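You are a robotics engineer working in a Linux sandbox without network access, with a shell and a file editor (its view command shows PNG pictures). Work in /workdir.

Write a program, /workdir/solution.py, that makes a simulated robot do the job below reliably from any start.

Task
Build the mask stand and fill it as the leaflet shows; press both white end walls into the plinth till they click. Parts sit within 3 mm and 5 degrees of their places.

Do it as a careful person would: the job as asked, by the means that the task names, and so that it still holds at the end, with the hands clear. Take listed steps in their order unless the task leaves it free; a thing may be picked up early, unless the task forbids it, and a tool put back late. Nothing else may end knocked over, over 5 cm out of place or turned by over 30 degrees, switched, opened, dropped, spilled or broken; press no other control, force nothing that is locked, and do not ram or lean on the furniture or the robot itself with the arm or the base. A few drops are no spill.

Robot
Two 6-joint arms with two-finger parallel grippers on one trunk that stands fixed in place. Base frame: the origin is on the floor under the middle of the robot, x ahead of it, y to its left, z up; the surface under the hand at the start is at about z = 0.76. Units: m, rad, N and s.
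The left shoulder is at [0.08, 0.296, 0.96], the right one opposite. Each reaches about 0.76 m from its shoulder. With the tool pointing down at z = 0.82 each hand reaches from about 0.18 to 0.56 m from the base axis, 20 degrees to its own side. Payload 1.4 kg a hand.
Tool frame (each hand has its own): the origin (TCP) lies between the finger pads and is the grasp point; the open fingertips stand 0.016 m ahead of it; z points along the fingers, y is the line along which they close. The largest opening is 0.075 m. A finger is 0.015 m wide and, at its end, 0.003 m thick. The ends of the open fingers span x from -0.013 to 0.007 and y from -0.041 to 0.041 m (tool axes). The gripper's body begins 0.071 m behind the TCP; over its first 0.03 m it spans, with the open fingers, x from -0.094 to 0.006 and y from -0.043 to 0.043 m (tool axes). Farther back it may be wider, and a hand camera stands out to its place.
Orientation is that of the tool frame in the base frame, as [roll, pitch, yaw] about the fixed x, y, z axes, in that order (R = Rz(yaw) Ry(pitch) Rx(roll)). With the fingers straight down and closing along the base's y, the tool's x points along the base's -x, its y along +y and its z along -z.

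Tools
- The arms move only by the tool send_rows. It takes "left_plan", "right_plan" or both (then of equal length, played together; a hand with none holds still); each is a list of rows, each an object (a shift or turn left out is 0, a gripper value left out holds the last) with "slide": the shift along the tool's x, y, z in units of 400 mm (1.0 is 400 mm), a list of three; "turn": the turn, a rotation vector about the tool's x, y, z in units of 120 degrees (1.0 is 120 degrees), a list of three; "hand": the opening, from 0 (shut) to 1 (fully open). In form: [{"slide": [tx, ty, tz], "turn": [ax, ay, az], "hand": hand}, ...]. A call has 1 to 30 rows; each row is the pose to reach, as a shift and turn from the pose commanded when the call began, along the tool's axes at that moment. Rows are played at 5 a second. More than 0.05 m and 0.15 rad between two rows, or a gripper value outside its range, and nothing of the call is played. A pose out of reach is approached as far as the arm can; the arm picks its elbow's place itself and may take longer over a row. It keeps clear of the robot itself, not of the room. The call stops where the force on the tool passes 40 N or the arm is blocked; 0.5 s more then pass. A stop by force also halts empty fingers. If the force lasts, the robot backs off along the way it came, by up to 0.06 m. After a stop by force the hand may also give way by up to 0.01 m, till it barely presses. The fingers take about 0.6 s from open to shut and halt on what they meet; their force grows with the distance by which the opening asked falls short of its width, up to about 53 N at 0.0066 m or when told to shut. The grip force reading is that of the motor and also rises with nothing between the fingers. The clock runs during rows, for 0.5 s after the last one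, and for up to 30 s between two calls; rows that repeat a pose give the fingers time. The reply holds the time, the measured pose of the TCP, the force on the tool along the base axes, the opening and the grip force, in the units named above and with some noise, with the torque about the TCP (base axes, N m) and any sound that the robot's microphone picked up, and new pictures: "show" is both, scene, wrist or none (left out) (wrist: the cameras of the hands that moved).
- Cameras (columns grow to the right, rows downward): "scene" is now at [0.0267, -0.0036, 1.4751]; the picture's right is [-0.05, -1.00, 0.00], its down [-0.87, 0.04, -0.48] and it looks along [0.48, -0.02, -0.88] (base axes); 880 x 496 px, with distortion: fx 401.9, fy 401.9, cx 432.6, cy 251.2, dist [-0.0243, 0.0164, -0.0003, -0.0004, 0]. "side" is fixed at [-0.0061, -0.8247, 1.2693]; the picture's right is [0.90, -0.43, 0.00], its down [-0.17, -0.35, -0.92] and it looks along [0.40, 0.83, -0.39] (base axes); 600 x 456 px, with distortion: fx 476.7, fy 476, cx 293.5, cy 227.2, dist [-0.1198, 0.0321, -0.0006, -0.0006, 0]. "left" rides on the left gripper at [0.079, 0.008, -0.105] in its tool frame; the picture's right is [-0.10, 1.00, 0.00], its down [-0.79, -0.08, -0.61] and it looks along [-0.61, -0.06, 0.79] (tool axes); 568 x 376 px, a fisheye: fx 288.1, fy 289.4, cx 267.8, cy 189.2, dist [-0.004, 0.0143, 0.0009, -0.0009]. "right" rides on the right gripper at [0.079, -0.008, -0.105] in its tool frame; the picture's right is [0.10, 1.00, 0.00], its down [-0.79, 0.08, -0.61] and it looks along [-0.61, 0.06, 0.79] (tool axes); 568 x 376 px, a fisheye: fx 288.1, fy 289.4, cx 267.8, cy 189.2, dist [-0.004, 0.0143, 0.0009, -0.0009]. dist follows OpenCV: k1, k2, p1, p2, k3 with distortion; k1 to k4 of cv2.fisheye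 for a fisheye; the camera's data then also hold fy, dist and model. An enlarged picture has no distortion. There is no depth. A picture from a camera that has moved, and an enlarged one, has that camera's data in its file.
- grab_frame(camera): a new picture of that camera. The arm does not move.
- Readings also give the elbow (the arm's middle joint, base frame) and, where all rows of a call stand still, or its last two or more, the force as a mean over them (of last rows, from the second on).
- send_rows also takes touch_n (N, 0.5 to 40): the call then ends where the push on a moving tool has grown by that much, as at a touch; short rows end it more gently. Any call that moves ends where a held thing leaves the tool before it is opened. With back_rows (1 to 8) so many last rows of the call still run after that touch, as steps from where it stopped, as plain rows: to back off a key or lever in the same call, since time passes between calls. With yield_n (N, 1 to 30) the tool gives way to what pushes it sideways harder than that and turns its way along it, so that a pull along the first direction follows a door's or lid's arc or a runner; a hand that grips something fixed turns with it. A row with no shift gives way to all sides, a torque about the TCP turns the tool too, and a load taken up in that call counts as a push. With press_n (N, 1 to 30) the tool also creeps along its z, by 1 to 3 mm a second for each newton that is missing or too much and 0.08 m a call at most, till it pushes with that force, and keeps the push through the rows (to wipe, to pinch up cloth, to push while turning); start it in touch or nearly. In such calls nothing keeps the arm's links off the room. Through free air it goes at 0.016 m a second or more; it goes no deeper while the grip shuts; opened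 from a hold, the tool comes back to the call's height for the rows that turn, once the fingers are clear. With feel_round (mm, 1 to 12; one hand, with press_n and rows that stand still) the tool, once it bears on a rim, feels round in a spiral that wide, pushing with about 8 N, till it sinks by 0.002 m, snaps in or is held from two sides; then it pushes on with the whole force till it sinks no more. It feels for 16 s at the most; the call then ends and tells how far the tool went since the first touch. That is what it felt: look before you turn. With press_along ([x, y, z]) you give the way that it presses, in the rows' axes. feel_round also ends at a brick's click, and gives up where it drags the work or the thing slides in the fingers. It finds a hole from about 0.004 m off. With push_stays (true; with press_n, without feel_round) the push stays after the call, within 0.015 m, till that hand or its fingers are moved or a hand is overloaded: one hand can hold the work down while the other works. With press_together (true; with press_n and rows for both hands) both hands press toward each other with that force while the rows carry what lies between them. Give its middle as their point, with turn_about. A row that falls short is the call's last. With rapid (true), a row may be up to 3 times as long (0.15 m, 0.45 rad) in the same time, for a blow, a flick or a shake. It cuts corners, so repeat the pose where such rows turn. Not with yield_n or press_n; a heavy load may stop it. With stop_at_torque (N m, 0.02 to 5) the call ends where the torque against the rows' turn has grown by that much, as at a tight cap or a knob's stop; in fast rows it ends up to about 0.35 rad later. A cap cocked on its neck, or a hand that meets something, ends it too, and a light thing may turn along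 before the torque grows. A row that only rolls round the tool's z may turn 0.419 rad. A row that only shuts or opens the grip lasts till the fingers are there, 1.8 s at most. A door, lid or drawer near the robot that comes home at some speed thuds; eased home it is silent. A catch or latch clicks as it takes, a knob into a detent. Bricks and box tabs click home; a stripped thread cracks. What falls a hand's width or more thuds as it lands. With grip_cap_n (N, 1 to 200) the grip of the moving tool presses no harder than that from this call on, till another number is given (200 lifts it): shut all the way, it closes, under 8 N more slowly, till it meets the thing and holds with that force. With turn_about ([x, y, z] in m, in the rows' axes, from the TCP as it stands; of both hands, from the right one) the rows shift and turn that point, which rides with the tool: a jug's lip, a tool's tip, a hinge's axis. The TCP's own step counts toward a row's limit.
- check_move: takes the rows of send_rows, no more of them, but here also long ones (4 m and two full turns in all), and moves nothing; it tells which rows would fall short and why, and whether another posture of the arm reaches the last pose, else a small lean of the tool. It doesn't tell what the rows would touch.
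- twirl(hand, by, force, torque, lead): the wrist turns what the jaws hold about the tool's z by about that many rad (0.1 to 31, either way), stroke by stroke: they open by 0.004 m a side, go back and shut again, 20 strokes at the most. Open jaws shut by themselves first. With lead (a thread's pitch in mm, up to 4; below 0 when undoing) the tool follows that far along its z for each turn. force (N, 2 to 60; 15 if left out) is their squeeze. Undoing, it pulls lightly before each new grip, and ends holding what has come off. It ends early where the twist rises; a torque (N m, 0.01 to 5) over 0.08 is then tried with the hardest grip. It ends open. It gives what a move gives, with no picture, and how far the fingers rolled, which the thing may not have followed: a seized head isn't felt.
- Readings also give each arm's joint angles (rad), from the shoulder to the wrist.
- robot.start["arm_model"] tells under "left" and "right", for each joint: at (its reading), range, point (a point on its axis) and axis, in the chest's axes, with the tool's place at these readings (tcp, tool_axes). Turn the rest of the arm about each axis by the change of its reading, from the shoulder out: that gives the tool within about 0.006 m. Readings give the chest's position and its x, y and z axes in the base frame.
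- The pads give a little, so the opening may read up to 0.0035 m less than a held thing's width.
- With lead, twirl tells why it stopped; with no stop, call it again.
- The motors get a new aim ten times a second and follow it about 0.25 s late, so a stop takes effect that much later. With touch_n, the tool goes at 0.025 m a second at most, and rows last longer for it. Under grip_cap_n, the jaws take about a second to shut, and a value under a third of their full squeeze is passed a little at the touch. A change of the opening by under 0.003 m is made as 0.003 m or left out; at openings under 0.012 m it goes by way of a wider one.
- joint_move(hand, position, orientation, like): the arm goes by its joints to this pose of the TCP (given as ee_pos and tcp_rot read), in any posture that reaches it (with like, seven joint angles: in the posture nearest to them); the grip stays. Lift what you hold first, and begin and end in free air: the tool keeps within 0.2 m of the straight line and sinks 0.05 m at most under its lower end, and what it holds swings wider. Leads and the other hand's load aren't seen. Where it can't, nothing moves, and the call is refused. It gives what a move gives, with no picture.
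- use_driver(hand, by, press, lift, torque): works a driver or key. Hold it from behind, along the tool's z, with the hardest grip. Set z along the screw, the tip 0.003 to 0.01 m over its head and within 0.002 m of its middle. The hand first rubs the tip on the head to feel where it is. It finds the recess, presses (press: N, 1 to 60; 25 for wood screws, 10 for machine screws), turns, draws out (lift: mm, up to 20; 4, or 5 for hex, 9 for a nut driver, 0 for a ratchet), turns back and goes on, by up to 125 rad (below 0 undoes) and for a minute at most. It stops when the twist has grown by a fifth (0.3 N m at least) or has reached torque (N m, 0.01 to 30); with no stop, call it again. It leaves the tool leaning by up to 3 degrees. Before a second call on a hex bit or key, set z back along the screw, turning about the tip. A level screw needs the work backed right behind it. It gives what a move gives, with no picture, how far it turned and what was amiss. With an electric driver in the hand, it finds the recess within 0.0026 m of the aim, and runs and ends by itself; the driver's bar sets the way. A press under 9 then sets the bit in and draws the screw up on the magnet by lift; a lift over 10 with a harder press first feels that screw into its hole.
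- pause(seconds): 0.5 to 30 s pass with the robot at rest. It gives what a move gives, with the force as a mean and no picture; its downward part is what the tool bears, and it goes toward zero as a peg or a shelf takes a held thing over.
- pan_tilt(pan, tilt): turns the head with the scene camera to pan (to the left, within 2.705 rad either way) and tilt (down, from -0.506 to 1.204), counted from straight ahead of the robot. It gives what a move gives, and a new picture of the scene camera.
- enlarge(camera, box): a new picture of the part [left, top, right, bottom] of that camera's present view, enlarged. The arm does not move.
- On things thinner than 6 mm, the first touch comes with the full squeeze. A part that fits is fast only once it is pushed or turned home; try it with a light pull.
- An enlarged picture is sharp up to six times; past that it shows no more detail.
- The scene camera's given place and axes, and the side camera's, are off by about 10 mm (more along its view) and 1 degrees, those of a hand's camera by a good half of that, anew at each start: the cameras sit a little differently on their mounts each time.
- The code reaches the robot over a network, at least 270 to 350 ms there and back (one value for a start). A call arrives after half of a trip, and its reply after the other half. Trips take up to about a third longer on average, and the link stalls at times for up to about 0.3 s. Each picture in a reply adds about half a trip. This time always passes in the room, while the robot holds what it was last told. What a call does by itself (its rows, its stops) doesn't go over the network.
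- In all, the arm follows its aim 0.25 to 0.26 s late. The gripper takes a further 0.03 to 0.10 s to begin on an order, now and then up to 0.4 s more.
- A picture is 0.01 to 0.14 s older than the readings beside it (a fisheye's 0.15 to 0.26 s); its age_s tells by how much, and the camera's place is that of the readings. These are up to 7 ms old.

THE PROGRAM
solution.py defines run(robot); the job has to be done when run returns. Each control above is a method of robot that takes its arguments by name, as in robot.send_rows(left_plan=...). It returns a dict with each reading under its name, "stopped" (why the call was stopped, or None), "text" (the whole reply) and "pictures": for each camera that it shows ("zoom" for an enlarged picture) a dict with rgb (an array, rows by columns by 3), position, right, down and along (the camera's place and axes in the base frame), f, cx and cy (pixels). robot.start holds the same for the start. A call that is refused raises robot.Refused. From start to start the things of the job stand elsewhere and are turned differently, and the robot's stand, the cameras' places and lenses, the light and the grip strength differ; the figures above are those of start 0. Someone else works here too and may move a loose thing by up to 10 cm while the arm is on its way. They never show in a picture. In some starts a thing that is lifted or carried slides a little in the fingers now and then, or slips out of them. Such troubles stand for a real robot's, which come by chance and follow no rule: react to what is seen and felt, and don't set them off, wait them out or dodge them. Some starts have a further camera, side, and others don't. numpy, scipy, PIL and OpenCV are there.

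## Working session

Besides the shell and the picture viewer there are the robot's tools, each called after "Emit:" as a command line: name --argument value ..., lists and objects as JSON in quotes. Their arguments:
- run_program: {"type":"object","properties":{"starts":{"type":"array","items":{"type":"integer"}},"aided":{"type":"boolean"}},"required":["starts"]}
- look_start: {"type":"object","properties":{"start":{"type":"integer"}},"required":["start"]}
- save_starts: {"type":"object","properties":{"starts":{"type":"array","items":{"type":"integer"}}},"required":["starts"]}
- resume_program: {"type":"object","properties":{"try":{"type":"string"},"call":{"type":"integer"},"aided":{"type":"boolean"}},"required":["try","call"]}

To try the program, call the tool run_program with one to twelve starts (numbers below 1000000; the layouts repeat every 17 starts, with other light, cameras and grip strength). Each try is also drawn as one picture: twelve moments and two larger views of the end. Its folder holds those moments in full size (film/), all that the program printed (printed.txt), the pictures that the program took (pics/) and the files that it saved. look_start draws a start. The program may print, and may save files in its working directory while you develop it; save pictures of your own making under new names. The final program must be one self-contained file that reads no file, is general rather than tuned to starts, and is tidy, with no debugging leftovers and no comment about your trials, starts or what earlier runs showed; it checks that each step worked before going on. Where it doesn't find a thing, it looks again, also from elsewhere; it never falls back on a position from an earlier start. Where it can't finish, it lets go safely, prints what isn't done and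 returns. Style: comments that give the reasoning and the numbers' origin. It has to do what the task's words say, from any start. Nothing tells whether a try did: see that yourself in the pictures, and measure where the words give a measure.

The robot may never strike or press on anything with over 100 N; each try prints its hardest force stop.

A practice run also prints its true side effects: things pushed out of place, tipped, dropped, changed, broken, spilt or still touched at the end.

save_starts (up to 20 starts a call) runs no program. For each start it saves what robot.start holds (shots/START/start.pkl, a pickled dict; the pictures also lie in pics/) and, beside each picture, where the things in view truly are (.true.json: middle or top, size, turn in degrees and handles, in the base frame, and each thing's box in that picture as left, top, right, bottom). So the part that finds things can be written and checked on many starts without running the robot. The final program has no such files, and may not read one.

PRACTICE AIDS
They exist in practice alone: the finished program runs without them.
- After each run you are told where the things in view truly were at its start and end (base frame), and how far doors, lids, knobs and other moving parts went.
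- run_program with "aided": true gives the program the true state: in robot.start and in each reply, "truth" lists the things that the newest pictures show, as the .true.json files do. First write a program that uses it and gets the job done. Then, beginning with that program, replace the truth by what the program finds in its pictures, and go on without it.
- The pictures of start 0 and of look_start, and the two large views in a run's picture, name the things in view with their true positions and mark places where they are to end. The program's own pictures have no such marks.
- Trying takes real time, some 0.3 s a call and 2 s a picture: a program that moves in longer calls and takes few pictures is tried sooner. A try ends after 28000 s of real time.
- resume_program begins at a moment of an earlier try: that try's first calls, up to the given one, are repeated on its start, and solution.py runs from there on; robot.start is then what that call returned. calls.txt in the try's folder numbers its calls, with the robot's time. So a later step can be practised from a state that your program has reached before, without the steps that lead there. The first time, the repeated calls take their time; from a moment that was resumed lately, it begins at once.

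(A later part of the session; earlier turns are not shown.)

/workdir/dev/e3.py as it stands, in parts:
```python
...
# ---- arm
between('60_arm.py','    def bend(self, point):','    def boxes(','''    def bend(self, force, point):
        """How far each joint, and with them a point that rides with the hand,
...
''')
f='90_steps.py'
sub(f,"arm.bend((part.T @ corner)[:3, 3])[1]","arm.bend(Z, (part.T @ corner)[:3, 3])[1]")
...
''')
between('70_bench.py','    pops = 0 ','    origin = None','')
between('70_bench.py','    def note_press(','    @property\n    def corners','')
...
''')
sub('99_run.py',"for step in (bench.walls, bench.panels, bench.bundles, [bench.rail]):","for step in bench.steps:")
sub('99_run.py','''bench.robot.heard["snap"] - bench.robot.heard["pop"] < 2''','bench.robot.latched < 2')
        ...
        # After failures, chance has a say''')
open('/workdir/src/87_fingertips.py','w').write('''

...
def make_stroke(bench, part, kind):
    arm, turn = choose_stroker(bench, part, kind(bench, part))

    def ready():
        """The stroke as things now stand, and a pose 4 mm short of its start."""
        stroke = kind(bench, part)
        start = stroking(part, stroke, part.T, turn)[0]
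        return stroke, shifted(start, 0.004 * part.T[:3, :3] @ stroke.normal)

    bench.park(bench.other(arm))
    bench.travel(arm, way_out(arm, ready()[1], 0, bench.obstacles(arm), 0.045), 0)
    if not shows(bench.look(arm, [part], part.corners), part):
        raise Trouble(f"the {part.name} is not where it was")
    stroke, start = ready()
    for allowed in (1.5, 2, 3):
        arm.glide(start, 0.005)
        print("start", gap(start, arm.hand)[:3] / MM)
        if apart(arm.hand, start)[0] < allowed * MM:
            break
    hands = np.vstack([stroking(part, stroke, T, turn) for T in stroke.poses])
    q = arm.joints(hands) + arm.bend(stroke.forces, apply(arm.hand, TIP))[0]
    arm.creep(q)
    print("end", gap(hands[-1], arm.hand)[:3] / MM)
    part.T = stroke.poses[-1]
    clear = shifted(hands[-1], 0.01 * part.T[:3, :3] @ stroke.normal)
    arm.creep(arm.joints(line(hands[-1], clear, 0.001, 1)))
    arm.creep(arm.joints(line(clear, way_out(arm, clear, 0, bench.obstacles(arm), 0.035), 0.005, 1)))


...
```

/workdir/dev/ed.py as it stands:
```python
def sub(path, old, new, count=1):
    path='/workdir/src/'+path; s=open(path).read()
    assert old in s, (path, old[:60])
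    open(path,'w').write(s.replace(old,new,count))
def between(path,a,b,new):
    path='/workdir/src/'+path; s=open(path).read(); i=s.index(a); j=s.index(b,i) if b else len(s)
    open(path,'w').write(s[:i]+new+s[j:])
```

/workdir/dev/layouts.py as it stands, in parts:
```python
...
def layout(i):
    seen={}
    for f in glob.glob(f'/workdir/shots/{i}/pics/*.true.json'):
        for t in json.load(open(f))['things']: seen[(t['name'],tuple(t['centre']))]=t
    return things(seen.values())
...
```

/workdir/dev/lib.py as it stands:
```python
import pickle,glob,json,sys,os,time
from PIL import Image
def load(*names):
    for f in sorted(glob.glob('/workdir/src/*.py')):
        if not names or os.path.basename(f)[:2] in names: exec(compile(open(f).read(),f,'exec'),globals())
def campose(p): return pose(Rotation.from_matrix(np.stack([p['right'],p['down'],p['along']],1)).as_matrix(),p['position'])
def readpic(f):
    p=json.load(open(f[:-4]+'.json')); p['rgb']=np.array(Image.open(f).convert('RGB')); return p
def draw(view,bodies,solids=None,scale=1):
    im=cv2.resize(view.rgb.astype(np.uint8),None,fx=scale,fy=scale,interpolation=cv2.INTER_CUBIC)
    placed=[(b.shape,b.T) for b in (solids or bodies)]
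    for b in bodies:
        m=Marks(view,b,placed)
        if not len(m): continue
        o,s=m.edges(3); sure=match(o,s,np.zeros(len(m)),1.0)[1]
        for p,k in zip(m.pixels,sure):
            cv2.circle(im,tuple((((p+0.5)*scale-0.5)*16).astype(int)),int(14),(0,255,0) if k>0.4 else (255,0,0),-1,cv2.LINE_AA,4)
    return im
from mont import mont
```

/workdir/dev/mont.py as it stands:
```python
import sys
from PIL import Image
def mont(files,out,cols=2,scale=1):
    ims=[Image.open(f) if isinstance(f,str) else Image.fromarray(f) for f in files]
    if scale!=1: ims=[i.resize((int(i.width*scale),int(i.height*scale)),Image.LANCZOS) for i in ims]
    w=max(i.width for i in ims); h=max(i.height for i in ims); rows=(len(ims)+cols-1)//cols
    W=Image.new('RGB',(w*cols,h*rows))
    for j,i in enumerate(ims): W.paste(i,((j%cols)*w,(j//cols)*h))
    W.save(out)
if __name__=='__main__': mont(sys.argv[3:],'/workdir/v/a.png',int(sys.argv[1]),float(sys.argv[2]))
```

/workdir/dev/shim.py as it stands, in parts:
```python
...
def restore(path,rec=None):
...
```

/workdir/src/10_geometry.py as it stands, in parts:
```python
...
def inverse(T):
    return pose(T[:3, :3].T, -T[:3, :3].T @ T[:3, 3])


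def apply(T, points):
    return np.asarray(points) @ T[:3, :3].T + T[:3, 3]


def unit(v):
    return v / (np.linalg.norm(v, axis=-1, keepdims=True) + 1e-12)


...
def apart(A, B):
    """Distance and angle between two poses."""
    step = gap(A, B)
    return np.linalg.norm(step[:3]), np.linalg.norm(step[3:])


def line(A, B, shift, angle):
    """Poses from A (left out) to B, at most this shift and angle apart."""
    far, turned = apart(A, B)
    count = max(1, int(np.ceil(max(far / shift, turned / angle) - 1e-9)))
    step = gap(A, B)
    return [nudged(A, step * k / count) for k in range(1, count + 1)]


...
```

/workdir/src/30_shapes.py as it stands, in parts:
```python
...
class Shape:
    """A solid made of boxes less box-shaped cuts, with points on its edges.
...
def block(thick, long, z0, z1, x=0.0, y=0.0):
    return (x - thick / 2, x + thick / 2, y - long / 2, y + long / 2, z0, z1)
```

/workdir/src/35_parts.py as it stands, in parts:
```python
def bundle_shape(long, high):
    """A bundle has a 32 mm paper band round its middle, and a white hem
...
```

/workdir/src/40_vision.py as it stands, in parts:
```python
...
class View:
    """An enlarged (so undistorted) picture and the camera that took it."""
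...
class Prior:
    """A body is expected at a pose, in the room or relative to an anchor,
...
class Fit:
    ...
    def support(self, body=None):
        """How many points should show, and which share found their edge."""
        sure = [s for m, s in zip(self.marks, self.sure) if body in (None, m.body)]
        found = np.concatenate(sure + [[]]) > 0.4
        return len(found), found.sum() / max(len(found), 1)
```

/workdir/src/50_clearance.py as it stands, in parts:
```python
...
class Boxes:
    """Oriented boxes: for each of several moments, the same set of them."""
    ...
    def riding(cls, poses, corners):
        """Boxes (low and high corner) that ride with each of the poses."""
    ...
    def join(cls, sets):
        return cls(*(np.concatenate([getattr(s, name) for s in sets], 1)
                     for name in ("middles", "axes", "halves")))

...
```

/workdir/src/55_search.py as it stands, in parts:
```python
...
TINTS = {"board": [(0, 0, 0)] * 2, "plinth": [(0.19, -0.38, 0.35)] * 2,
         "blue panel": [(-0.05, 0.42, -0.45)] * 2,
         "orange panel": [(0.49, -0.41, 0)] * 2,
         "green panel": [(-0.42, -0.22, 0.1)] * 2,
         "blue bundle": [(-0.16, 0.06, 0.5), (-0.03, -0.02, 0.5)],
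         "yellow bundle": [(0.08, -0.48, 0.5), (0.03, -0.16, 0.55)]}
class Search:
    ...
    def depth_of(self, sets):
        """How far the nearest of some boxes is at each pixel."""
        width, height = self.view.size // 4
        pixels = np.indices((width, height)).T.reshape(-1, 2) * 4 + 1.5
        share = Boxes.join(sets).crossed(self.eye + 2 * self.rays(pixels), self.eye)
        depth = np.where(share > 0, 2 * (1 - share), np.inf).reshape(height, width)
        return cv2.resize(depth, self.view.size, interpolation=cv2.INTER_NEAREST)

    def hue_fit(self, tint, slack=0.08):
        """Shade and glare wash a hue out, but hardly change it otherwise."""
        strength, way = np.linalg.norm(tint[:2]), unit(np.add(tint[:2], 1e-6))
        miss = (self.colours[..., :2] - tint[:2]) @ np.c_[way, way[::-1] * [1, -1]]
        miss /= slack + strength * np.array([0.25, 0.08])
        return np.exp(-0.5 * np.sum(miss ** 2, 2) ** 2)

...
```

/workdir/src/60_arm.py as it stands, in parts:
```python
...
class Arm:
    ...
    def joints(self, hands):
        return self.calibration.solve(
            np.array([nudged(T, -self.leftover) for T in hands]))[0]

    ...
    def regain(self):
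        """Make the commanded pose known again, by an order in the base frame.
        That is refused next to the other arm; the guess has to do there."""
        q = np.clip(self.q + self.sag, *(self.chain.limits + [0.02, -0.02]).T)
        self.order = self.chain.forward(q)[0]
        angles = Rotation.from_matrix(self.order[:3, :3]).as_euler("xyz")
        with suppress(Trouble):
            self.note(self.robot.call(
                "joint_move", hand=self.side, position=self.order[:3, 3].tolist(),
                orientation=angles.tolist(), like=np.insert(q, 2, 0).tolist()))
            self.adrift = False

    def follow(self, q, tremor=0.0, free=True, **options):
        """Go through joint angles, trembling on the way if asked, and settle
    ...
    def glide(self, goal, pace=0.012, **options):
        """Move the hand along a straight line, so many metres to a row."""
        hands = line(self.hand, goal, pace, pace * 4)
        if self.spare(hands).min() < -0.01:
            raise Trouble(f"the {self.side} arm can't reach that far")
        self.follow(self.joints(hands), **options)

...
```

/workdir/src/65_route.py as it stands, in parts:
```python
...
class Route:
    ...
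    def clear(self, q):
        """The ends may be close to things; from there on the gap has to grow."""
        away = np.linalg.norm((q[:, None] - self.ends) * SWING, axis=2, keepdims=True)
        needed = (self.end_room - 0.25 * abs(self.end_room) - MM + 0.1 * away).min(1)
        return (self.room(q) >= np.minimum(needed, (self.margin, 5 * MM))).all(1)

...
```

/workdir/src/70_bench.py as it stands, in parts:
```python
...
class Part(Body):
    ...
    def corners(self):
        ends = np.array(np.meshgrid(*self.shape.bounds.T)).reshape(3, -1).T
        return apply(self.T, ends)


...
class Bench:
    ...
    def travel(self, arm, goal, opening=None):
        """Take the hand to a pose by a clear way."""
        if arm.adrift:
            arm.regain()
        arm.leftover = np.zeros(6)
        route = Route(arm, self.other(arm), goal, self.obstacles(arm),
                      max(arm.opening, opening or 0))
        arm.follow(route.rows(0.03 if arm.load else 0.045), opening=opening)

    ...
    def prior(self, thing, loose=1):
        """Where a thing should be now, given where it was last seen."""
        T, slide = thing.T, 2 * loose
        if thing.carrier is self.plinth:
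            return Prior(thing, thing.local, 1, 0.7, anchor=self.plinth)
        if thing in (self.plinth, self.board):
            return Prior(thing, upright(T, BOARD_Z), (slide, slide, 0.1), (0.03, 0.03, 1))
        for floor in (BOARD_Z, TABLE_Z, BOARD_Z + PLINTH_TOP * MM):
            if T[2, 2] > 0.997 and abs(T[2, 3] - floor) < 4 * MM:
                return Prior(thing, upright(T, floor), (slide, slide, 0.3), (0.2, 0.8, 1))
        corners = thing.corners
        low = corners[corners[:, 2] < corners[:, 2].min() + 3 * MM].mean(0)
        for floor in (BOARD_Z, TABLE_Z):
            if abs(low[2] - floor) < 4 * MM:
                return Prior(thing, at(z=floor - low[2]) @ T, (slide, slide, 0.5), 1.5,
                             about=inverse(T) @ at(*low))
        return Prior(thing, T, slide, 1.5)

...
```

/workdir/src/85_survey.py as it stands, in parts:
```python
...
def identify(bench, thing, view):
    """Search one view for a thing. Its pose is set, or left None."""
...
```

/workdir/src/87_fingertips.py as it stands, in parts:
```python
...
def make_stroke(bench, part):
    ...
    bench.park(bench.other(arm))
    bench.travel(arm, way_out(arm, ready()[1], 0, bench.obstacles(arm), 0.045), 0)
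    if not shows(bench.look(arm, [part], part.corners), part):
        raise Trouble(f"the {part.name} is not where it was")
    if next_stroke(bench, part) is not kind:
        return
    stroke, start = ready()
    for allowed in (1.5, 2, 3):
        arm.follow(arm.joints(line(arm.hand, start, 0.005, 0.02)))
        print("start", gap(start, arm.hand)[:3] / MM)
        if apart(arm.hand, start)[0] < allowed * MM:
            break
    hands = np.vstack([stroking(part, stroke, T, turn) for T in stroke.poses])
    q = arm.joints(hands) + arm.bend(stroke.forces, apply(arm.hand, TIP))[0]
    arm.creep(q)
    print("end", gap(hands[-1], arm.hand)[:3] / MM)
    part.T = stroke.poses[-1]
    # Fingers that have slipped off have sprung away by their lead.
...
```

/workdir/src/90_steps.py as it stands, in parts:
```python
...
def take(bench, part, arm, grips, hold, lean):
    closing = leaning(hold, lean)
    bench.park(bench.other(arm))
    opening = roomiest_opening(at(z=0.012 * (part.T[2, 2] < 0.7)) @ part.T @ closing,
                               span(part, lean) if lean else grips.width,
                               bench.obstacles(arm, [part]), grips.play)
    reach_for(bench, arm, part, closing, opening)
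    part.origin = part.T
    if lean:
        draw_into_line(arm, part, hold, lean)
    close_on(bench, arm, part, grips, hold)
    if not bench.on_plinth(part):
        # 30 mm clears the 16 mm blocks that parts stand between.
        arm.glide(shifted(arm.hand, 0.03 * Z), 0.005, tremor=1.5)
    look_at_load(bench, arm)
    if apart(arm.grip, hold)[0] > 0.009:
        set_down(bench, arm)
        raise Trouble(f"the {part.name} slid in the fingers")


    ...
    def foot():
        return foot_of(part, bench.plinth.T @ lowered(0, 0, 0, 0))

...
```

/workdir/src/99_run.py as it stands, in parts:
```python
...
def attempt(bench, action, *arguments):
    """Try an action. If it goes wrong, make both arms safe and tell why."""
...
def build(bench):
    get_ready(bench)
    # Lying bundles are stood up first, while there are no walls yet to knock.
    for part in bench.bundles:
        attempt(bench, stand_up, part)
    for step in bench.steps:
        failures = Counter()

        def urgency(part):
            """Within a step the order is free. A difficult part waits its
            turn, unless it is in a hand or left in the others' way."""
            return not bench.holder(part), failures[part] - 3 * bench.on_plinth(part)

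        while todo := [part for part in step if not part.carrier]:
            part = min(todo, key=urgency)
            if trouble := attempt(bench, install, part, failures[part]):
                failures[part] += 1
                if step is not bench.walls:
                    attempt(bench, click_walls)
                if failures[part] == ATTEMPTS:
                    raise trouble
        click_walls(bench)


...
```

View /workdir/v/a.png

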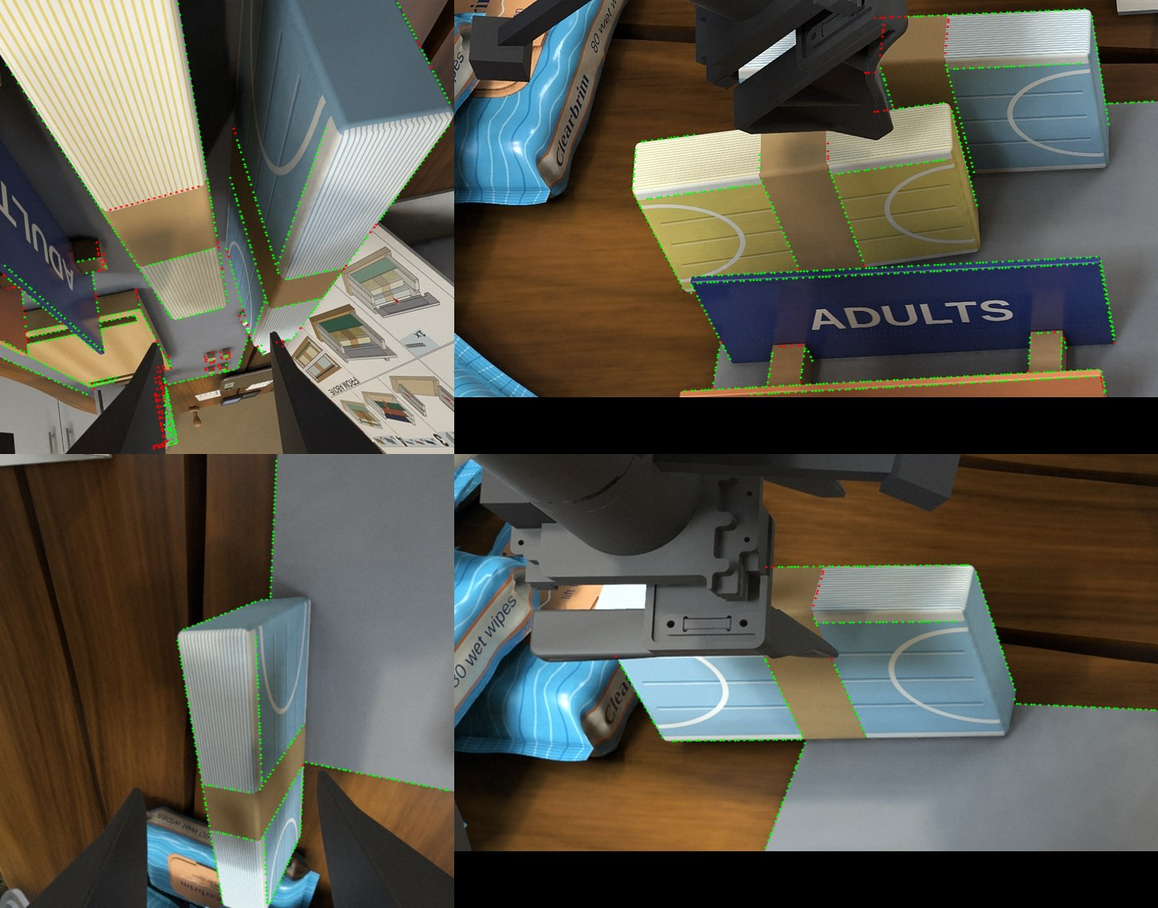

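```bash
cd /workdir/dev; sed -n 100,237p ../src/55_search.py; python3 - <<'E'
from ed import *
between('35_parts.py','def bundle_shape','# The parts, measured','''def bundle_shape(long, high):
    """A bundle has a 32 mm paper band round its middle, and white hems that
    take up 7.5 % of its faces along the top and the foot."""
    prints = []
    for side in (-1, 1):
        prints.append([(-13, 16 * side, high), (13, 16 * side, high), Z])
        for x in (-16, 16):
            prints.append([(x, 16 * side, 4), (x, 16 * side, high - 4), X * x / 16])
            prints += [[(x, 18 * side, z), (x, (long / 2 - 4) * side, z), X * x / 16]
                       for z in (0.075 * high, 0.925 * high)]
    return Shape([block(32, long, 0, high)], radius=2, prints=prints)


''')
E
cat > t46.py <<'E'
from shim import *
lib.print=lambda *a:None
for r in sys.argv[1:]:
    d='/workdir/runs/'+r; b=restore(sorted(glob.glob(d+'/cp_*'))[0]); 
    f=[f for f in sorted(glob.glob(d+'/pics/*zoom.png')) if Image.open(f).size[0]==880][1]
    v=View(readpic(f),b.head); L=layouts.layout(int(r.split('start')[1])%17)
    for p in b.bundles+[b.rail]:
        T=L['rail' if p is b.rail else p.name]
        if T[2,2]>.95: continue
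        identify(b,p,v); o='%s %s true %.1f found %.1f'%(r,p.name,np.degrees(np.arcsin(abs(T[2,2]))),np.degrees(np.arcsin(abs(p.T[2,2]))))
        for k in range(3):
            fit=Fit([v],[p],b.things,[p],[b.prior(p)]); o+=' %.1f(%.2f)'%(np.degrees(np.arcsin(abs(p.T[2,2]))),fit.support()[1])
        print(o)
E
python3 t46.py 043_start83 043_start117 043_start100 043_start97 043_start90 043_start96 041_start83 041_start73 041_start84
```

```text
        self.edge_odds = {blur: np.float32(maps) for blur, maps in odds.items()}

    def sample_shape(self):
        """About 110 points on the edges and 80 on the faces."""
        shape = self.shape
        self.stride = max(len(shape.rank) * shape.SPACING / 110, 8 * MM)
        self.edge = np.flatnonzero(shape.convex
                                   & (shape.rank < shape.SPACING / self.stride))
        areas = np.prod(shape.size) / shape.size
        axes = np.repeat([0, 1, 2], np.ceil(80 * areas / areas.sum()).astype(int))
        steps = np.arange(len(axes))
        self.normals = np.eye(3)[axes] * (-1) ** steps[:, None]
        even = np.outer(steps // 2, [0.8192, 0.671, 0.5497]) % 1 - 0.5
        self.spots = shape.size * np.where(self.normals, self.normals / 2, 0.9 * even)
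        self.patch = min(2 * areas.sum() / len(axes), 500 * MM ** 2)
        self.kinds = np.minimum(axes, 1)

    def poses(self, guesses):
        """Turns and middles for guesses of x, y, yaw, pitch and roll (about
        the thing's length). Each is let down till it rests."""
        R = Rotation.from_euler("ZXY", guesses[:, 2:]).as_matrix()
        middles = np.c_[guesses[:, :2], np.zeros(len(R))]
        points = self.edge_points(R, middles)
        floor = TABLE_Z
        if self.board is not None:
            local = apply(inverse(self.board), points)
            over = (abs(local[..., :2]) < BOARD.high[:2] - MM).all(2)
            floor = floor + over * BOARD_THICK * MM
        middles[:, 2] = (floor - points[..., 2]).max(1)
        return R, middles

    def edge_points(self, R, middles):
        local = self.shape.points[self.edge] - self.shape.middle
        return local @ R.transpose(0, 2, 1) + middles[:, None]

    def read(self, points):
        """The pixels of points, exact and whole, and whether they show."""
        pixels, depth = self.view.project(points)
        seen = self.view.holds(pixels)
        col, row = np.moveaxis(np.int32(pixels * seen[..., None] + 0.5), -1, 0)
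        return pixels, row, col, seen & (depth < self.depth[row, col] + 4 * MM)

    def score(self, R, middles, blur):
        """The log odds of each pose, where 10 mm of edge or 200 square
        millimetres of face count as one look; and the share of its faces that
        has the right colour."""
        shape, edge, turned = self.shape, self.edge, R.transpose(0, 2, 1)
        toward = unit(((self.eye - middles)[:, None] @ R)[:, 0])
        points = self.edge_points(R, middles)
        pixels, row, col, seen = self.read(points)
        run = self.view.project(points + MM * shape.along[edge] @ turned)[0] - pixels
        way = np.arctan2(run[..., 0], -run[..., 1]) * self.BINS / np.pi
        odds = self.edge_odds[blur][np.int32(way.round()) % self.BINS, row, col]
        a, b = toward @ shape.face_a[edge].T, toward @ shape.face_b[edge].T
        seen &= np.maximum(a, b) > 0.05
        # An edge between two visible faces of one colour often fails to show.
        odds = np.where(np.minimum(a, b) > 0.05, np.maximum(odds, -0.3), odds)
        length = np.sqrt(1.001 - (toward @ shape.along[edge].T) ** 2) * self.stride
        total = np.sum(odds * seen * length, 1) / (10 * MM)
        total[points[..., 0].min(1) < TABLE_EDGE] = -np.inf
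        if self.board is not None:
            # What has its middle beside the board hardly stays clear of the table.
            beside = (abs(apply(inverse(self.board), middles)) > BOARD.high)[:, :2].any(1)
            total -= 15 * (beside & (points[..., 2].min(1) > TABLE_Z + 3 * MM))
        # Wood grain can pass for a part that lies flat, and few of them do.
        total -= 15 * (R[:, 2, 2] < 0.8)
        _, row, col, seen = self.read(self.spots @ turned + middles[:, None])
        # A face that is turned from the ceiling's light is darker.
        dark = self.tints[self.kinds, 2] - self.colours[row, col, 2]
        fit = self.hues[self.kinds, row, col] * (dark > -0.45) * (
            dark < 1.05 - 0.7 * R[:, 2] @ self.normals.T)
        area = np.maximum(toward @ self.normals.T, 0) * self.patch * seen
        odds = fit * ~self.taken[row, col] - 0.7 * (1 - fit)
        return (total + np.sum(odds * area, 1) / (200 * MM ** 2),
                np.sum(fit * area, 1) / (area.sum(1) + 1e-9))

    def scores(self, guesses, blur):
        return np.concatenate([self.score(*self.poses(some), blur)[0] for some
                               in np.array_split(guesses, len(guesses) // 1000 + 1)])

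    def first_guesses(self, rolls, near, rng, count=100000):
        """Put middles where the picture has the thing's colour; if `near`
        is given, no farther than so much from that thing's outline."""
        size = self.shape.size
        width = int(np.median(size) / self.pixel / 2) + 1
        chance = cv2.blur(self.hues[0] * ~self.taken, (width, width)).ravel().clip(1e-4)
        picks = rng.choice(len(chance), count, p=chance / chance.sum())
        rays = self.rays(np.stack(np.divmod(picks, self.view.size[0])[::-1], 1))
        roll = rng.choice(rolls, count)
        drop = BOARD_Z + (size[2] * np.cos(roll) + size[0] * np.sin(roll)) / 2 - self.eye[2]
        middles = self.eye + rays * (drop / np.minimum(rays[:, 2], -0.01))[:, None]
        keep = (middles[:, 0] > TABLE_EDGE) & (np.linalg.norm(middles[:, :2], axis=1) < 1)
        if near:
            thing, far = near
            beyond = abs(apply(inverse(thing.T), middles)) - thing.shape.high
            keep &= beyond[:, :2].max(1) < far
        yaw = rng.uniform(-np.pi, np.pi, count)
        return np.c_[middles[:, :2], yaw, 0 * yaw, roll][keep][:20000]

    def candidates(self, rolls, near, rng):
        """The few best poses for a thing that rests at one of these rolls.
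        With more than one, it may also be propped up askew."""
        rolls, tumbles = np.array(rolls), len(rolls) > 1
        guesses = self.first_guesses(rolls, near, rng)
        if not len(guesses):
            return []
        scores = self.scores(guesses, self.blurs[0])
        for blur, keep in zip(self.blurs, np.geomspace(300, 30, 10).astype(int)):
            kept = guesses[np.argsort(-scores)[:keep]]
            spread = blur * np.array([1.3, 1.3, 2 / self.shape.size[1],
                                      8 * tumbles, 25 * tumbles])
            varied = kept[:, None] + rng.normal(0, spread, (len(kept), 20, 5))
            varied[:, 0] = kept
            # Some are laid flat again, and one has its top and foot swapped.
            flat = rolls[abs(kept[:, 4:] - rolls).argmin(1), None]
            varied[:, 1:8, 3], varied[:, 1:8, 4] = 0, flat
            varied[:, 8] = np.where(flat > 1, kept * [1, 1, 1, -1, -1]
                                    + [0, 0, np.pi, 0, np.pi], kept)
            tried = self.scores(varied.reshape(-1, 5), blur).reshape(len(kept), -1)
            tried -= 4 * (varied[..., 3] != 0)  # few things rest askew
            guesses, scores = varied[np.arange(len(kept)), tried.argmax(1)], tried.max(1)
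        best = []
        for R, middle in zip(*self.poses(guesses[np.argsort(-scores)])):
            T = pose(R, middle) @ at(*-self.shape.middle)
            T = T @ HALF_TURN if T[0, 0] < 0 and T[2, 2] > 0.95 else T
            if not any(alike(T, other) for other in best):
                best.append(T)
        return best[:4]

    def judge(self, T):
        T = T[None] @ at(*self.shape.middle)
        return [value[0] for value in self.score(T[:, :3, :3], T[:, :3, 3], self.blurs[-1])]


def alike(A, B):
    """Whether two poses are nearly the same, one maybe turned end for end."""
    return any((np.array(apart(A, C)) < (20 * MM, 15 * DEG)).all()
               for C in (B, B @ HALF_TURN))Traceback (most recent call last):
  File "/workdir/dev/t46.py", line 10, in <module>
    identify(b,p,v); o='%s %s true %.1f found %.1f'%(r,p.name,np.degrees(np.arcsin(abs(T[2,2]))),np.degrees(np.arcsin(abs(p.T[2,2]))))
    ~~~~~~~~^^^^^^^
  File "/workdir/src/85_survey.py", line 12, in identify
    search = Search(view, thing, bench.things, board)
  File "/workdir/src/55_search.py", line 32, in __init__
    self.weigh_colours([t for t in known if t is not board])
    ~~~~~~~~~~~~~~~~~~^^^^^^^^^^^^^^^^^^^^^^^^^^^^^^^^^^^^^^
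  File "/workdir/src/55_search.py", line 58, in weigh_colours
    self.depth = self.depth_of([self.view.blockers] + [
                 ~~~~~~~~~~~~~^^^^^^^^^^^^^^^^^^^^^^^^^
        Boxes.riding(t.T, t.shape.hull) for t in solids])
        ^^^^^^^^^^^^^^^^^^^^^^^^^^^^^^^^^^^^^^^^^^^^^^^^^
  File "/workdir/src/55_search.py", line 44, in depth_of
    share = Boxes.join(sets).crossed(self.eye + 2 * self.rays(pixels), self.eye)
            ~~~~~~~~~~^^^^^^
  File "/workdir/src/50_clearance.py", line 53, in join
    return cls(*(np.concatenate([getattr(s, name) for s in sets], 1)
                 for name in ("middles", "axes", "halves")))
  File "/workdir/src/50_clearance.py", line 53, in <genexpr>
    return cls(*(np.concatenate([getattr(s, name) for s in sets], 1)
                                 ~~~~~~~^^^^^^^^^
AttributeError: 'NoneType' object has no attribute 'middles'
```

```bash
cd /workdir/dev; sed -i 's/v=View(readpic(f),b.head);/v=View(readpic(f),b.head); v.blockers=Boxes.riding(at(z=5),HAND_BODY);/' t46.py; python3 t46.py 043_start83 043_start117 043_start100 043_start97 043_start90 043_start96 041_start83 041_start73 041_start84
```

```text
043_start83 yellow bundle true 21.0 found 12.7 12.9(0.88) 13.0(0.88) 13.0(0.88)
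043_start117 yellow bundle true 21.0 found 20.4 21.0(1.00) 21.1(1.00) 21.2(1.00)
043_start100 yellow bundle true 21.0 found 20.3 20.6(0.94) 20.6(0.94) 20.7(0.94)
043_start97 yellow bundle true 11.0 found 10.4 11.1(0.97) 11.3(0.97) 11.3(0.97)
043_start97 header rail true 0.0 found 0.2 0.3(0.95) 0.3(0.95) 0.3(0.96)
043_start90 blue bundle true 6.0 found 5.3 5.4(0.95) 5.5(0.94) 5.6(0.94)Traceback (most recent call last):
  File "/workdir/dev/t46.py", line 4, in <module>
    d='/workdir/runs/'+r; b=restore(sorted(glob.glob(d+'/cp_*'))[0]);
                                    ~~~~~~~~~~~~~~~~~~~~~~~~~~~~^^^
IndexError: list index out of range
```

```bash
cd /workdir/dev; python3 - <<'E'
from ed import *
sub('70_bench.py','''        low = corners[corners[:, 2] < corners[:, 2].min() + 3 * MM].mean(0)
        for floor in (BOARD_Z, TABLE_Z):
            if abs(low[2] - floor) < 4 * MM:
                return Prior(thing, at(z=floor - low[2]) @ T, (slide, slide, 0.5), 1.5,
                             about=inverse(T) @ at(*low))
''','''        lowest = corners[corners[:, 2] < corners[:, 2].min() + 3 * MM]
        low = lowest.mean(0)
        for floor in (BOARD_Z, TABLE_Z):
            if abs(low[2] - floor) < 4 * MM:
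                # A thing that is propped up may be so at any angle.
                return Prior(thing, at(z=floor - low[2]) @ T, (slide, slide, 0.5),
                             1.5 if len(lowest) > 2 else 5, about=inverse(T) @ at(*low))
''')
E
python3 t46.py 043_start83 043_start117 043_start100 043_start97 043_start90 041_start83 041_start73 041_start84 041_start79 041_start76 039_start66 037_start49 038_start32
```

```text
043_start83 yellow bundle true 21.0 found 20.9 21.2(1.00) 21.2(1.00) 21.2(1.00)
043_start117 yellow bundle true 21.0 found 21.2 21.1(0.98) 21.1(0.98) 21.1(0.98)
043_start100 yellow bundle true 21.0 found 20.6 20.7(0.94) 20.7(0.94) 20.7(0.94)
043_start97 yellow bundle true 11.0 found 11.2 11.3(0.97) 11.3(0.97) 11.3(0.97)
043_start97 header rail true 0.0 found 0.2 0.3(0.95) 0.3(0.95) 0.3(0.96)
043_start90 blue bundle true 6.0 found 5.3 5.4(0.95) 5.6(0.94) 5.5(0.94)
041_start83 yellow bundle true 21.0 found 20.9 21.2(1.00) 21.1(0.99) 21.2(1.00)Traceback (most recent call last):
  File "/workdir/dev/t46.py", line 10, in <module>
    identify(b,p,v); o='%s %s true %.1f found %.1f'%(r,p.name,np.degrees(np.arcsin(abs(T[2,2]))),np.degrees(np.arcsin(abs(p.T[2,2]))))
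                                                                                                                          ~~~^^^^^
TypeError: 'NoneType' object is not subscriptable
```

```bash
cd /workdir/dev; sed -i "s/^lib.print=.*/log=[]; lib.print=lambda *a:log.append(a)/; s/        identify(b,p,v); o=/        log.clear()\n        if not identify(b,p,v): print(r,p.name,'NOT FOUND',f[-12:],log); continue\n        o=/" t46.py;  python3 t46.py 041_start73 041_start84 041_start79 041_start76 039_start66 037_start49 038_start32 | cut -c1-400; grep "^cand blue b" ../runs/041_start73/log.txt | head -3
```

```text
041_start73 blue bundle NOT FOUND 009_zoom.png [('cand', 'blue bundle', 30, '0.47 -9 0.00', array([413.21, 498.71, 759.99])), ('cand', 'blue bundle', 44, '0.39 -1 0.00', array([422.28, 521.47, 759.96])), ('cand', 'blue bundle', 0, '0.00 2 0.00', array([768.3, -37.8, 760. ])), ('cand', 'blue bundle', 14, '0.43 -3 0.00', array([516.87, 552.6 , 759.98]))]
041_start84 blue bundle true 4.0 found 3.2 3.1(0.96) 3.3(0.97) 3.3(0.97)
041_start84 header rail true 0.0 found 0.1 0.1(0.94) 0.1(0.94) 0.2(0.94)
041_start79 header rail true 8.0 found 7.5 7.3(0.93) 7.3(0.93) 7.3(0.93)
041_start76 header rail true 0.0 found 0.7 0.9(0.93) 0.9(0.93) 0.9(0.93)
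039_start66 yellow bundle true 21.0 found 20.0 20.4(0.99) 20.6(0.99) 20.5(0.97)
cand blue bundle 0 0.00 -1 0.00 [ 725.51 -195.02  760.  ]
cand blue bundle 29 0.41 -10 0.00 [413.86 501.4  760.05]
cand blue bundle 20 0.45 -3 0.01 [439.98 532.99 760.02]Traceback (most recent call last):
  File "/workdir/dev/t46.py", line 4, in <module>
    d='/workdir/runs/'+r; b=restore(sorted(glob.glob(d+'/cp_*'))[0]);
                                    ~~~~~~~~~~~~~~~~~~~~~~~~~~~~^^^
IndexError: list index out of range
```

```bash
cd /workdir/dev; grep -n "^cand blue b\|^== \|look" ../runs/041_start73/log.txt | head -22 | cut -c1-130; python3 mont.py 1 1.0 ../runs/041_start73/pics/009_zoom.png
```

```text
21:cand blue bundle 0 0.00 -1 0.00 [ 725.51 -195.02  760.  ]
22:cand blue bundle 29 0.41 -10 0.00 [413.86 501.4  760.05]
23:cand blue bundle 20 0.45 -3 0.01 [439.98 532.99 760.02]
24:cand blue bundle 13 0.31 -10 0.00 [255.81 493.03 760.  ]
30:  [11] look l d[-4.3 0.1 -2.3 | -1.2 1.4 -0.6] all:1027/0.86 plinth:215/0.93  0.8s
33:  [17] look r d[-0.9 -8.3 0.9 | -0.1 -0.7 -0.4] all:1020/0.78 plinth:232/0.89  0.8s
35:== t=71 ['left wall']
37:cand blue bundle 4 1.00 6 0.00 [ 719.35 -102.87  760.01]
38:cand blue bundle 29 0.52 -9 0.00 [413.83 503.43 760.  ]
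39:cand blue bundle 0 0.00 0 0.00 [766.43 -11.17 760.  ]
40:cand blue bundle 27 0.52 -9 0.00 [437.48 507.   760.  ]
42:  [21] look r d[0.2 3.1 1.0 | 0.7 -0.4 -0.0] all:797/0.87   0.5s
43:cand blue bundle 59 0.32 -19 0.34 [577.51  98.54 775.21]
44:cand blue bundle 34 0.24 -2 0.51 [545.92 125.5  770.46]
45:cand blue bundle 39 0.31 14 0.78 [517.05  94.71 783.14]
46:cand blue bundle 64 0.45 3 0.50 [587.92  72.87 777.38]
48:  [24] look r d[-1.0 -0.8 -0.7 | -0.2 0.2 -0.2] all:445/0.91   0.3s
49:cand blue bundle 67 0.97 39 0.61 [578.45 177.09 785.85]
50:cand blue bundle 72 0.40 28 0.54 [573.38 107.05 778.03]
51:cand blue bundle 68 0.24 18 0.61 [592.41  68.75 779.09]
52:cand blue bundle 80 0.35 -4 0.53 [593.23  85.93 770.7 ]
55:  [28] look r d[0.4 1.7 0.5 | 0.3 -0.0 0.2] all:1956/0.93 leftwal:595/0.94  0.7s
```

View /workdir/v/a.png

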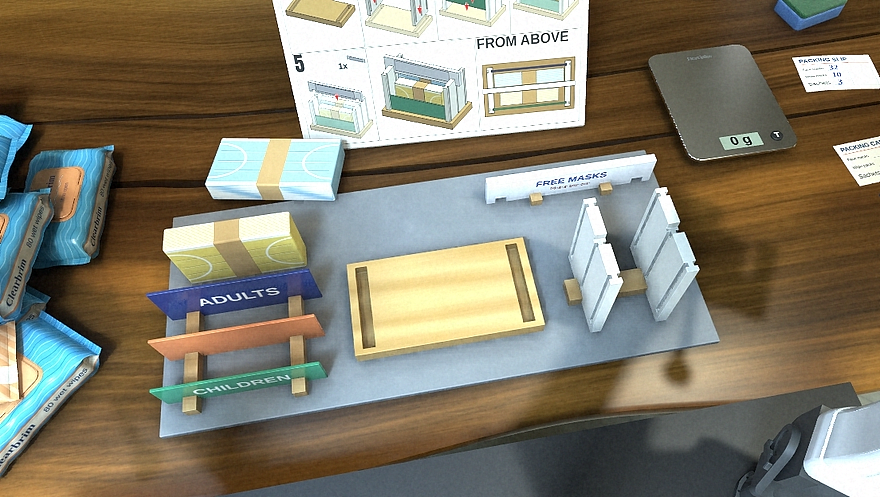

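```bash
cd /workdir; sed -n 1,99p src/55_search.py; python3 -c "
from PIL import Image; import numpy as np
a=np.array(Image.open('runs/041_start73/pics/009_zoom.png').convert('RGB')).astype(float)
for n,(x,y) in dict(face=(240,160),face2=(305,162),foot=(235,192),board=(420,205),yel=(190,222),yelface=(200,255),rail=(510,185),pl=(440,300)).items(): print(n,a[y-2:y+3,x-4:x+5].mean((0,1)).round())"
```

```text
# --------------------------------------------------------------- searching

# Colours are log(red / green), log(blue / green) and log(green) of a lit face,
# less those of the grey board; that takes out the camera's cast and exposure.
# Each thing has one for its broad faces and one for the rest.
WHITE = [(0.01, -0.02, 0.6)] * 2
TINTS = {"board": [(0, 0, 0)] * 2, "plinth": [(0.19, -0.38, 0.35)] * 2,
         "blue panel": [(-0.05, 0.42, -0.45)] * 2,
         "orange panel": [(0.49, -0.41, 0)] * 2,
         "green panel": [(-0.42, -0.22, 0.1)] * 2,
         "blue bundle": [(-0.16, 0.06, 0.5), (-0.03, -0.02, 0.5)],
         "yellow bundle": [(0.08, -0.48, 0.5), (0.03, -0.16, 0.55)]}


class Search:
    """Finds one thing anywhere in a view. Random resting poses are scored by
    the edges and colours that they explain and the known things don't, and
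    the best are varied till they are close enough for a Fit."""

    BINS = 8  # directions of edges

    def __init__(self, view, thing, known, board):
        self.view, self.thing, self.shape = view, thing, thing.shape
        self.board = board.T
        self.eye = view.camera.T[:3, 3]
        self.pixel = (TABLE_Z - self.eye[2]) / self.rays([view.size / 2])[0, 2] / view.f
        # The scene camera's error shows the more, the larger the thing is.
        self.blurs = (np.repeat([7, 5, 3.5, 2.2, 1.4], 2) * MM
                      * max(1, self.shape.size.max() / 0.3))
        self.weigh_colours([t for t in known if t is not board])
        self.weigh_edges(known)
        self.sample_shape()

    def rays(self, pixels):
        flat = (pixels - self.view.centre) / self.view.f
        return np.c_[flat, np.ones(len(flat))] @ self.view.camera.T[:3, :3].T

    def depth_of(self, sets):
        """How far the nearest of some boxes is at each pixel."""
        width, height = self.view.size // 4
        pixels = np.indices((width, height)).T.reshape(-1, 2) * 4 + 1.5
        share = Boxes.join(sets).crossed(self.eye + 2 * self.rays(pixels), self.eye)
        depth = np.where(share > 0, 2 * (1 - share), np.inf).reshape(height, width)
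        return cv2.resize(depth, self.view.size, interpolation=cv2.INTER_NEAREST)

    def hue_fit(self, tint, slack=0.08):
        """Shade and glare wash a hue out, but hardly change it otherwise."""
        strength, way = np.linalg.norm(tint[:2]), unit(np.add(tint[:2], 1e-6))
        miss = (self.colours[..., :2] - tint[:2]) @ np.c_[way, way[::-1] * [1, -1]]
        miss /= slack + strength * np.array([0.25, 0.08])
        return np.exp(-0.5 * np.sum(miss ** 2, 2) ** 2)

    def weigh_colours(self, solids):
        log = np.log(cv2.GaussianBlur(self.view.rgb, (0, 0), 1.2) + 4)
        self.colours = (log - log[..., 1:2] * [1, 0, 1])[..., [0, 2, 1]]
        self.depth = self.depth_of([self.view.blockers] + [
            Boxes.riding(t.T, t.shape.hull) for t in solids])
        self.taken = np.isfinite(self.depth)
        grey = (self.hue_fit((0, 0), 0.15) > 0.5) & ~self.taken
        if self.board is None:
            self.colours[..., 2] = 0
        else:
            on_board = self.depth_of([Boxes.riding(self.board, BOARD.hull)])
            grey &= np.isfinite(on_board)
            self.depth = np.minimum(self.depth, on_board)
        if grey.any():
            self.colours -= np.median(self.colours[grey], 0)
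        if self.board is not None:
            self.taken |= (self.hue_fit((0, 0)) > 0.5) & (abs(self.colours[..., 2]) < 0.3)
        self.tints = np.array(TINTS.get(self.thing.name, WHITE))
        self.hues = np.array([self.hue_fit(tint) for tint in self.tints])

    def weigh_edges(self, known):
        """For each blur and direction, the log odds that a pixel lies on a
        thing's edge: one is found there 8 times in 10, against the rate at
        which such edges lie about in that part of the picture."""
        gx, gy = self.view.slopes
        level = 8 * (1.2 + self.view.grain)
        found = cv2.Canny(np.int16(8 * gx), np.int16(8 * gy), level, 2 * level,
                          L2gradient=True)
        explained = np.zeros_like(found)
        for thing in known:
            marks = Marks(self.view, thing, [(t.shape, t.T) for t in known])
            for pixel, run in zip(marks.pixels, marks.normals[:, ::-1] * [5, -5]):
                cv2.line(explained, np.int32(pixel - run), np.int32(pixel + run), 1, 4)
        found[explained > 0] = 0
        doubled = np.arctan2(2 * np.sum(gx * gy, 2), np.sum(gx * gx - gy * gy, 2))
        odds = {blur: [] for blur in self.blurs}
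        for k in range(self.BINS):
            along = abs(wrapped(doubled - 2 * np.pi * k / self.BINS)) < 5 / self.BINS
            far = self.pixel * cv2.distanceTransform(
                np.uint8(~along | (found == 0)), cv2.DIST_L2, 3)
            for blur, maps in odds.items():
                hit = np.exp(-0.5 * np.minimum(far / blur, 9) ** 2)
                usual = np.clip(cv2.blur(hit, (61, 61)), 0.15, 0.8)
                maps.append(hit * np.log(0.8 / usual)
                            + (1 - hit) * (1 - explained) * np.log(0.3 / (1.1 - usual)))
face [204. 246. 248.]
face2 [219. 250. 251.]
foot [159. 201. 223.]
board [165. 188. 204.]
yel [139. 147. 149.]
yelface [196. 195. 123.]
rail [249. 254. 253.]
pl [253. 253. 183.]
```

```bash
cd /workdir; ls shots | sort -n | tr '\n' ' '; cd dev; grep -l "identify" t*.py; sed -n 1,40p $(grep -l identify t*.py | grep -v t46 | tail -1)
```

```text
0 1 2 3 4 5 6 7 8 9 10 11 12 13 14 15 16 t46.py
```

```bash
cd /workdir/dev; cat > t47.py <<'E'
from shim import *
def one(d):
    try:
        b=restore(sorted(glob.glob(d+'/cp_*'))[0]); n=int(d.split('start')[1]); L=layouts.layout(n%17)
        if int(sorted(glob.glob(d+'/cp_*'))[0][-7:-4])>30: return None
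        f=[f for f in sorted(glob.glob(d+'/pics/*zoom.png')) if Image.open(f).size[0]==880][1]
    except Exception as e: return None
    v=View(readpic(f),b.head); v.blockers=Boxes.riding(at(z=5),HAND_BODY); log=[]; lib.print=lambda *a:log.append(a)
    off=b.board.T@inverse(L['board'])
    for p in b.parts: p.carrier=None; p.T=None
    o=[]
    for p in b.panels+b.walls+b.bundles+[b.rail]:
        log.clear(); ok=identify(b,p,v)
        keys=['wall 1','wall 2'] if p in b.walls else ['rail' if p is b.rail else p.name]
        if not ok: o.append('MISS '+p.name); continue
        e=min(np.linalg.norm(apply(p.T,p.shape.middle)-apply(off@L[k],p.shape.middle)) for k in keys)
        best=max((float(a[3].split()[1])*float(a[3].split()[0])*float(a[3].split()[2]) for a in log))
        o.append(('WRONG %s %.0f'%(p.name,e/MM) if e>.012 else '')+'%.0f'%best)
    return d.split('/')[-1]+' '+' '.join(o)
if __name__=='__main__':
    from multiprocessing import Pool
    ds={}
    for d in sorted(glob.glob('/workdir/runs/0[34]*')):
        if glob.glob(d+'/cp_0[012]*'): ds[d.split('start')[1]]=d
    print('\n'.join(x for x in Pool(2).map(one,list(ds.values()),1) if x))
E
time OMP_NUM_THREADS=1 python3 t47.py > /tmp/before.txt; cat /tmp/before.txt
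```

```text
033_start35 48 74 42 87 78 27 36 85
032_start44 43 78 30 45 41 30 61 65
039_start55 43 75 35 67 50 23 34 66
032_start59 35 79 35 89 75 37 42 85
039_start60 42 72 34 65 49 43 50 79
039_start62 44 81 32 52 51 45 31 68
033_start57 37 80 26 69 69 36 28 95
039_start66 19 58 25 84 81 58 45 56
034_start17 39 72 27 69 55 31 50 68
034_start22 50 75 35 65 63 31 55 73
034_start29 42 73 39 60 61 56 30 78
034_start30 42 71 29 64 54 38 47 60
034_start32 40 84 24 73 72 41 60 66
041_start68 38 73 39 74 77 29 54 69
041_start72 47 74 34 64 59 31 42 76
041_start73 38 71 33 69 49 29 MISS blue bundle 27
041_start76 37 78 29 81 60 35 45 85
041_start77 33 67 28 84 59 50 51 67
041_start79 31 86 31 83 60 40 33 72
041_start80 44 78 36 76 70 54 30 91
043_start83 35 75 26 80 63 53 50 64
041_start84 39 68 30 70 49 40 49 84
043_start117 40 82 29 78 73 44 51 76
043_start90 40 82 35 59 52 33 65 62
043_start97 44 76 34 60 65 57 33 80
real	3m23.826s
user	6m13.877s
sys	0m14.220s
```

```bash
cd /workdir/dev; cp ../src/55_search.py /tmp/55_old.py; python3 - <<'E'
from ed import *
between('55_search.py','    def hue_fit','        self.depth = self.depth_of([self.view.blockers]','''    def hue_fit(self, tint, slack=0.08, burnt=False):
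        """Shade and glare wash a hue out, but hardly change it otherwise.
        Channels that are burnt out may be as bright as the tint calls for."""
        strength, way = np.linalg.norm(tint[:2]), unit(np.add(tint[:2], 1e-6))
        off = np.insert(self.colours[..., :2] - tint[:2], 1, 0, axis=2)
        off = np.where(burnt, off.max(2, keepdims=True), off)
        miss = (off[..., ::2] - off[..., 1:2]) @ np.c_[way, way[::-1] * [1, -1]]
        miss /= slack + strength * np.array([0.25, 0.08])
        return np.exp(-0.5 * np.sum(miss ** 2, 2) ** 2)

    def weigh_colours(self, solids):
        rgb = cv2.GaussianBlur(self.view.rgb, (0, 0), 1.2)
        log = np.log(rgb + 4)
        self.colours = (log - log[..., 1:2] * [1, 0, 1])[..., [0, 2, 1]]
''')
sub('55_search.py','''        self.hues = np.array([self.hue_fit(tint) for tint in self.tints])
''','''        burnt = rgb > 240
        if self.thing.name in TINTS:  # what is all burnt out passes only for white
            burnt &= rgb.min(2, keepdims=True) < 230
        self.hues = np.array([self.hue_fit(tint, burnt=burnt) for tint in self.tints])
''')
E
time OMP_NUM_THREADS=1 python3 t47.py > /tmp/after.txt; diff /tmp/before.txt /tmp/after.txt | grep "^>"
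```

```text
> 039_start60 43 73 35 65 49 47 37 82
> 039_start66 19 59 26 86 83 56 46 56
> 034_start30 42 72 30 64 57 39 46 60
> 034_start32 40 82 24 77 97 44 60 65
> 041_start68 39 73 39 75 75 36 56 70
> 041_start72 46 75 34 63 59 33 39 77
> 041_start73 38 71 33 61 62 30 31 45
> 041_start77 33 67 28 79 61 51 49 68
> 041_start79 31 85 32 83 61 44 32 75
> 041_start80 44 78 37 74 51 54 28 91
> 043_start83 35 75 26 80 63 36 48 65
> 041_start84 39 66 30 70 49 37 55 87
> 043_start117 41 82 28 73 76 48 54 76
> 043_start90 40 82 35 60 39 33 63 65
real	3m32.708s
user	6m32.133s
sys	0m13.217s
```

```bash
cd /workdir/dev; python3 - <<'E'
from ed import *
sub('87_fingertips.py','''        arm.follow(arm.joints(line(arm.hand, start, 0.005, 0.02)))
''','''        arm.glide(start, 0.005)
''')
sub('60_arm.py','''            self.adrift = False
''','''            self.adrift = bool(self.reply["stopped"])
        if self.adrift:
            self.order = self.read
''')
sub('70_bench.py','''        if arm.adrift:
            arm.regain()
        arm.leftover''','''        # In free air, the hand rests within 20 mm and 3 degrees of its orders.
        if arm.adrift or (np.array(apart(arm.order, arm.read)) > (0.035, 6 * DEG)).any():
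            arm.regain()
        arm.leftover''')
sub('90_steps.py','''    if apart(arm.grip, hold)[0] > 0.009:''','''    if apart(arm.grip, hold)[0] > 0.009 and not lean:''')
sub('99_run.py','''    # Lying bundles are stood up first, while there are no walls yet to knock.
''','''    # Lying bundles are stood up first, while there are no walls yet to knock.
    attempt(bench, survey)
''')
E
sed -n '/def regain/,/def follow/p' ../src/60_arm.py; grep -h "joint_move" -A0 ../runs/043_start83/calls.txt; sed -n 1,3p ../runs/043_start83/printed.txt; cat ../runs/043_start83/log.txt | grep -n "^3[5-9] \|^4[0-3] \|\[3[5-9]\]\|\[4[0-3]\]" | cut -c1-250
```

```text
    def regain(self):
        """Make the commanded pose known again, by an order in the base frame.
        That is refused next to the other arm; the guess has to do there."""
        q = np.clip(self.q + self.sag, *(self.chain.limits + [0.02, -0.02]).T)
        self.order = self.chain.forward(q)[0]
        angles = Rotation.from_matrix(self.order[:3, :3]).as_euler("xyz")
        with suppress(Trouble):
            self.note(self.robot.call(
                "joint_move", hand=self.side, position=self.order[:3, 3].tolist(),
                orientation=angles.tolist(), like=np.insert(q, 2, 0).tolist()))
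            self.adrift = bool(self.reply["stopped"])
        if self.adrift:
            self.order = self.read

    def follow(self, q, tremor=0.0, free=True, **options):
1 0.9 s joint_move
--
3 7.6 s joint_move
--
37 145.4 s joint_move
# lies yellow bundle
# blue bundle [0.65 0.39 0.77] left [  0. -30.  70.] lean -24
Not finished: x.
55:  [35] stopped in row 15 (left hand): the force on the tool passed its limit at 40 N (the readings are from after the stop); the commanded pose is now the measured one
56:35 l f q [0.22 1.57 0.32 0.35 1.74 1.8 ] move [ -11  375 -653  356  -40    6] err [   2    9   78 -162   -5   62] sag [-1  5 -8  8 -1 -1] [11.7 -4.1 -7.9 | -3.9 -4.1 2.0] 
58:43 l f q [-0.97 -0.22  2.09  0.85  1.21 -0.26] move [ -951 -1637  1342   850  -194 -1941] err [-238 -170  427 -364 -333 -123] sag [  8  14 -17  17   8   8] [-19.4 3.2 -59.0 | -4.5 -16.4 0.3] 
```

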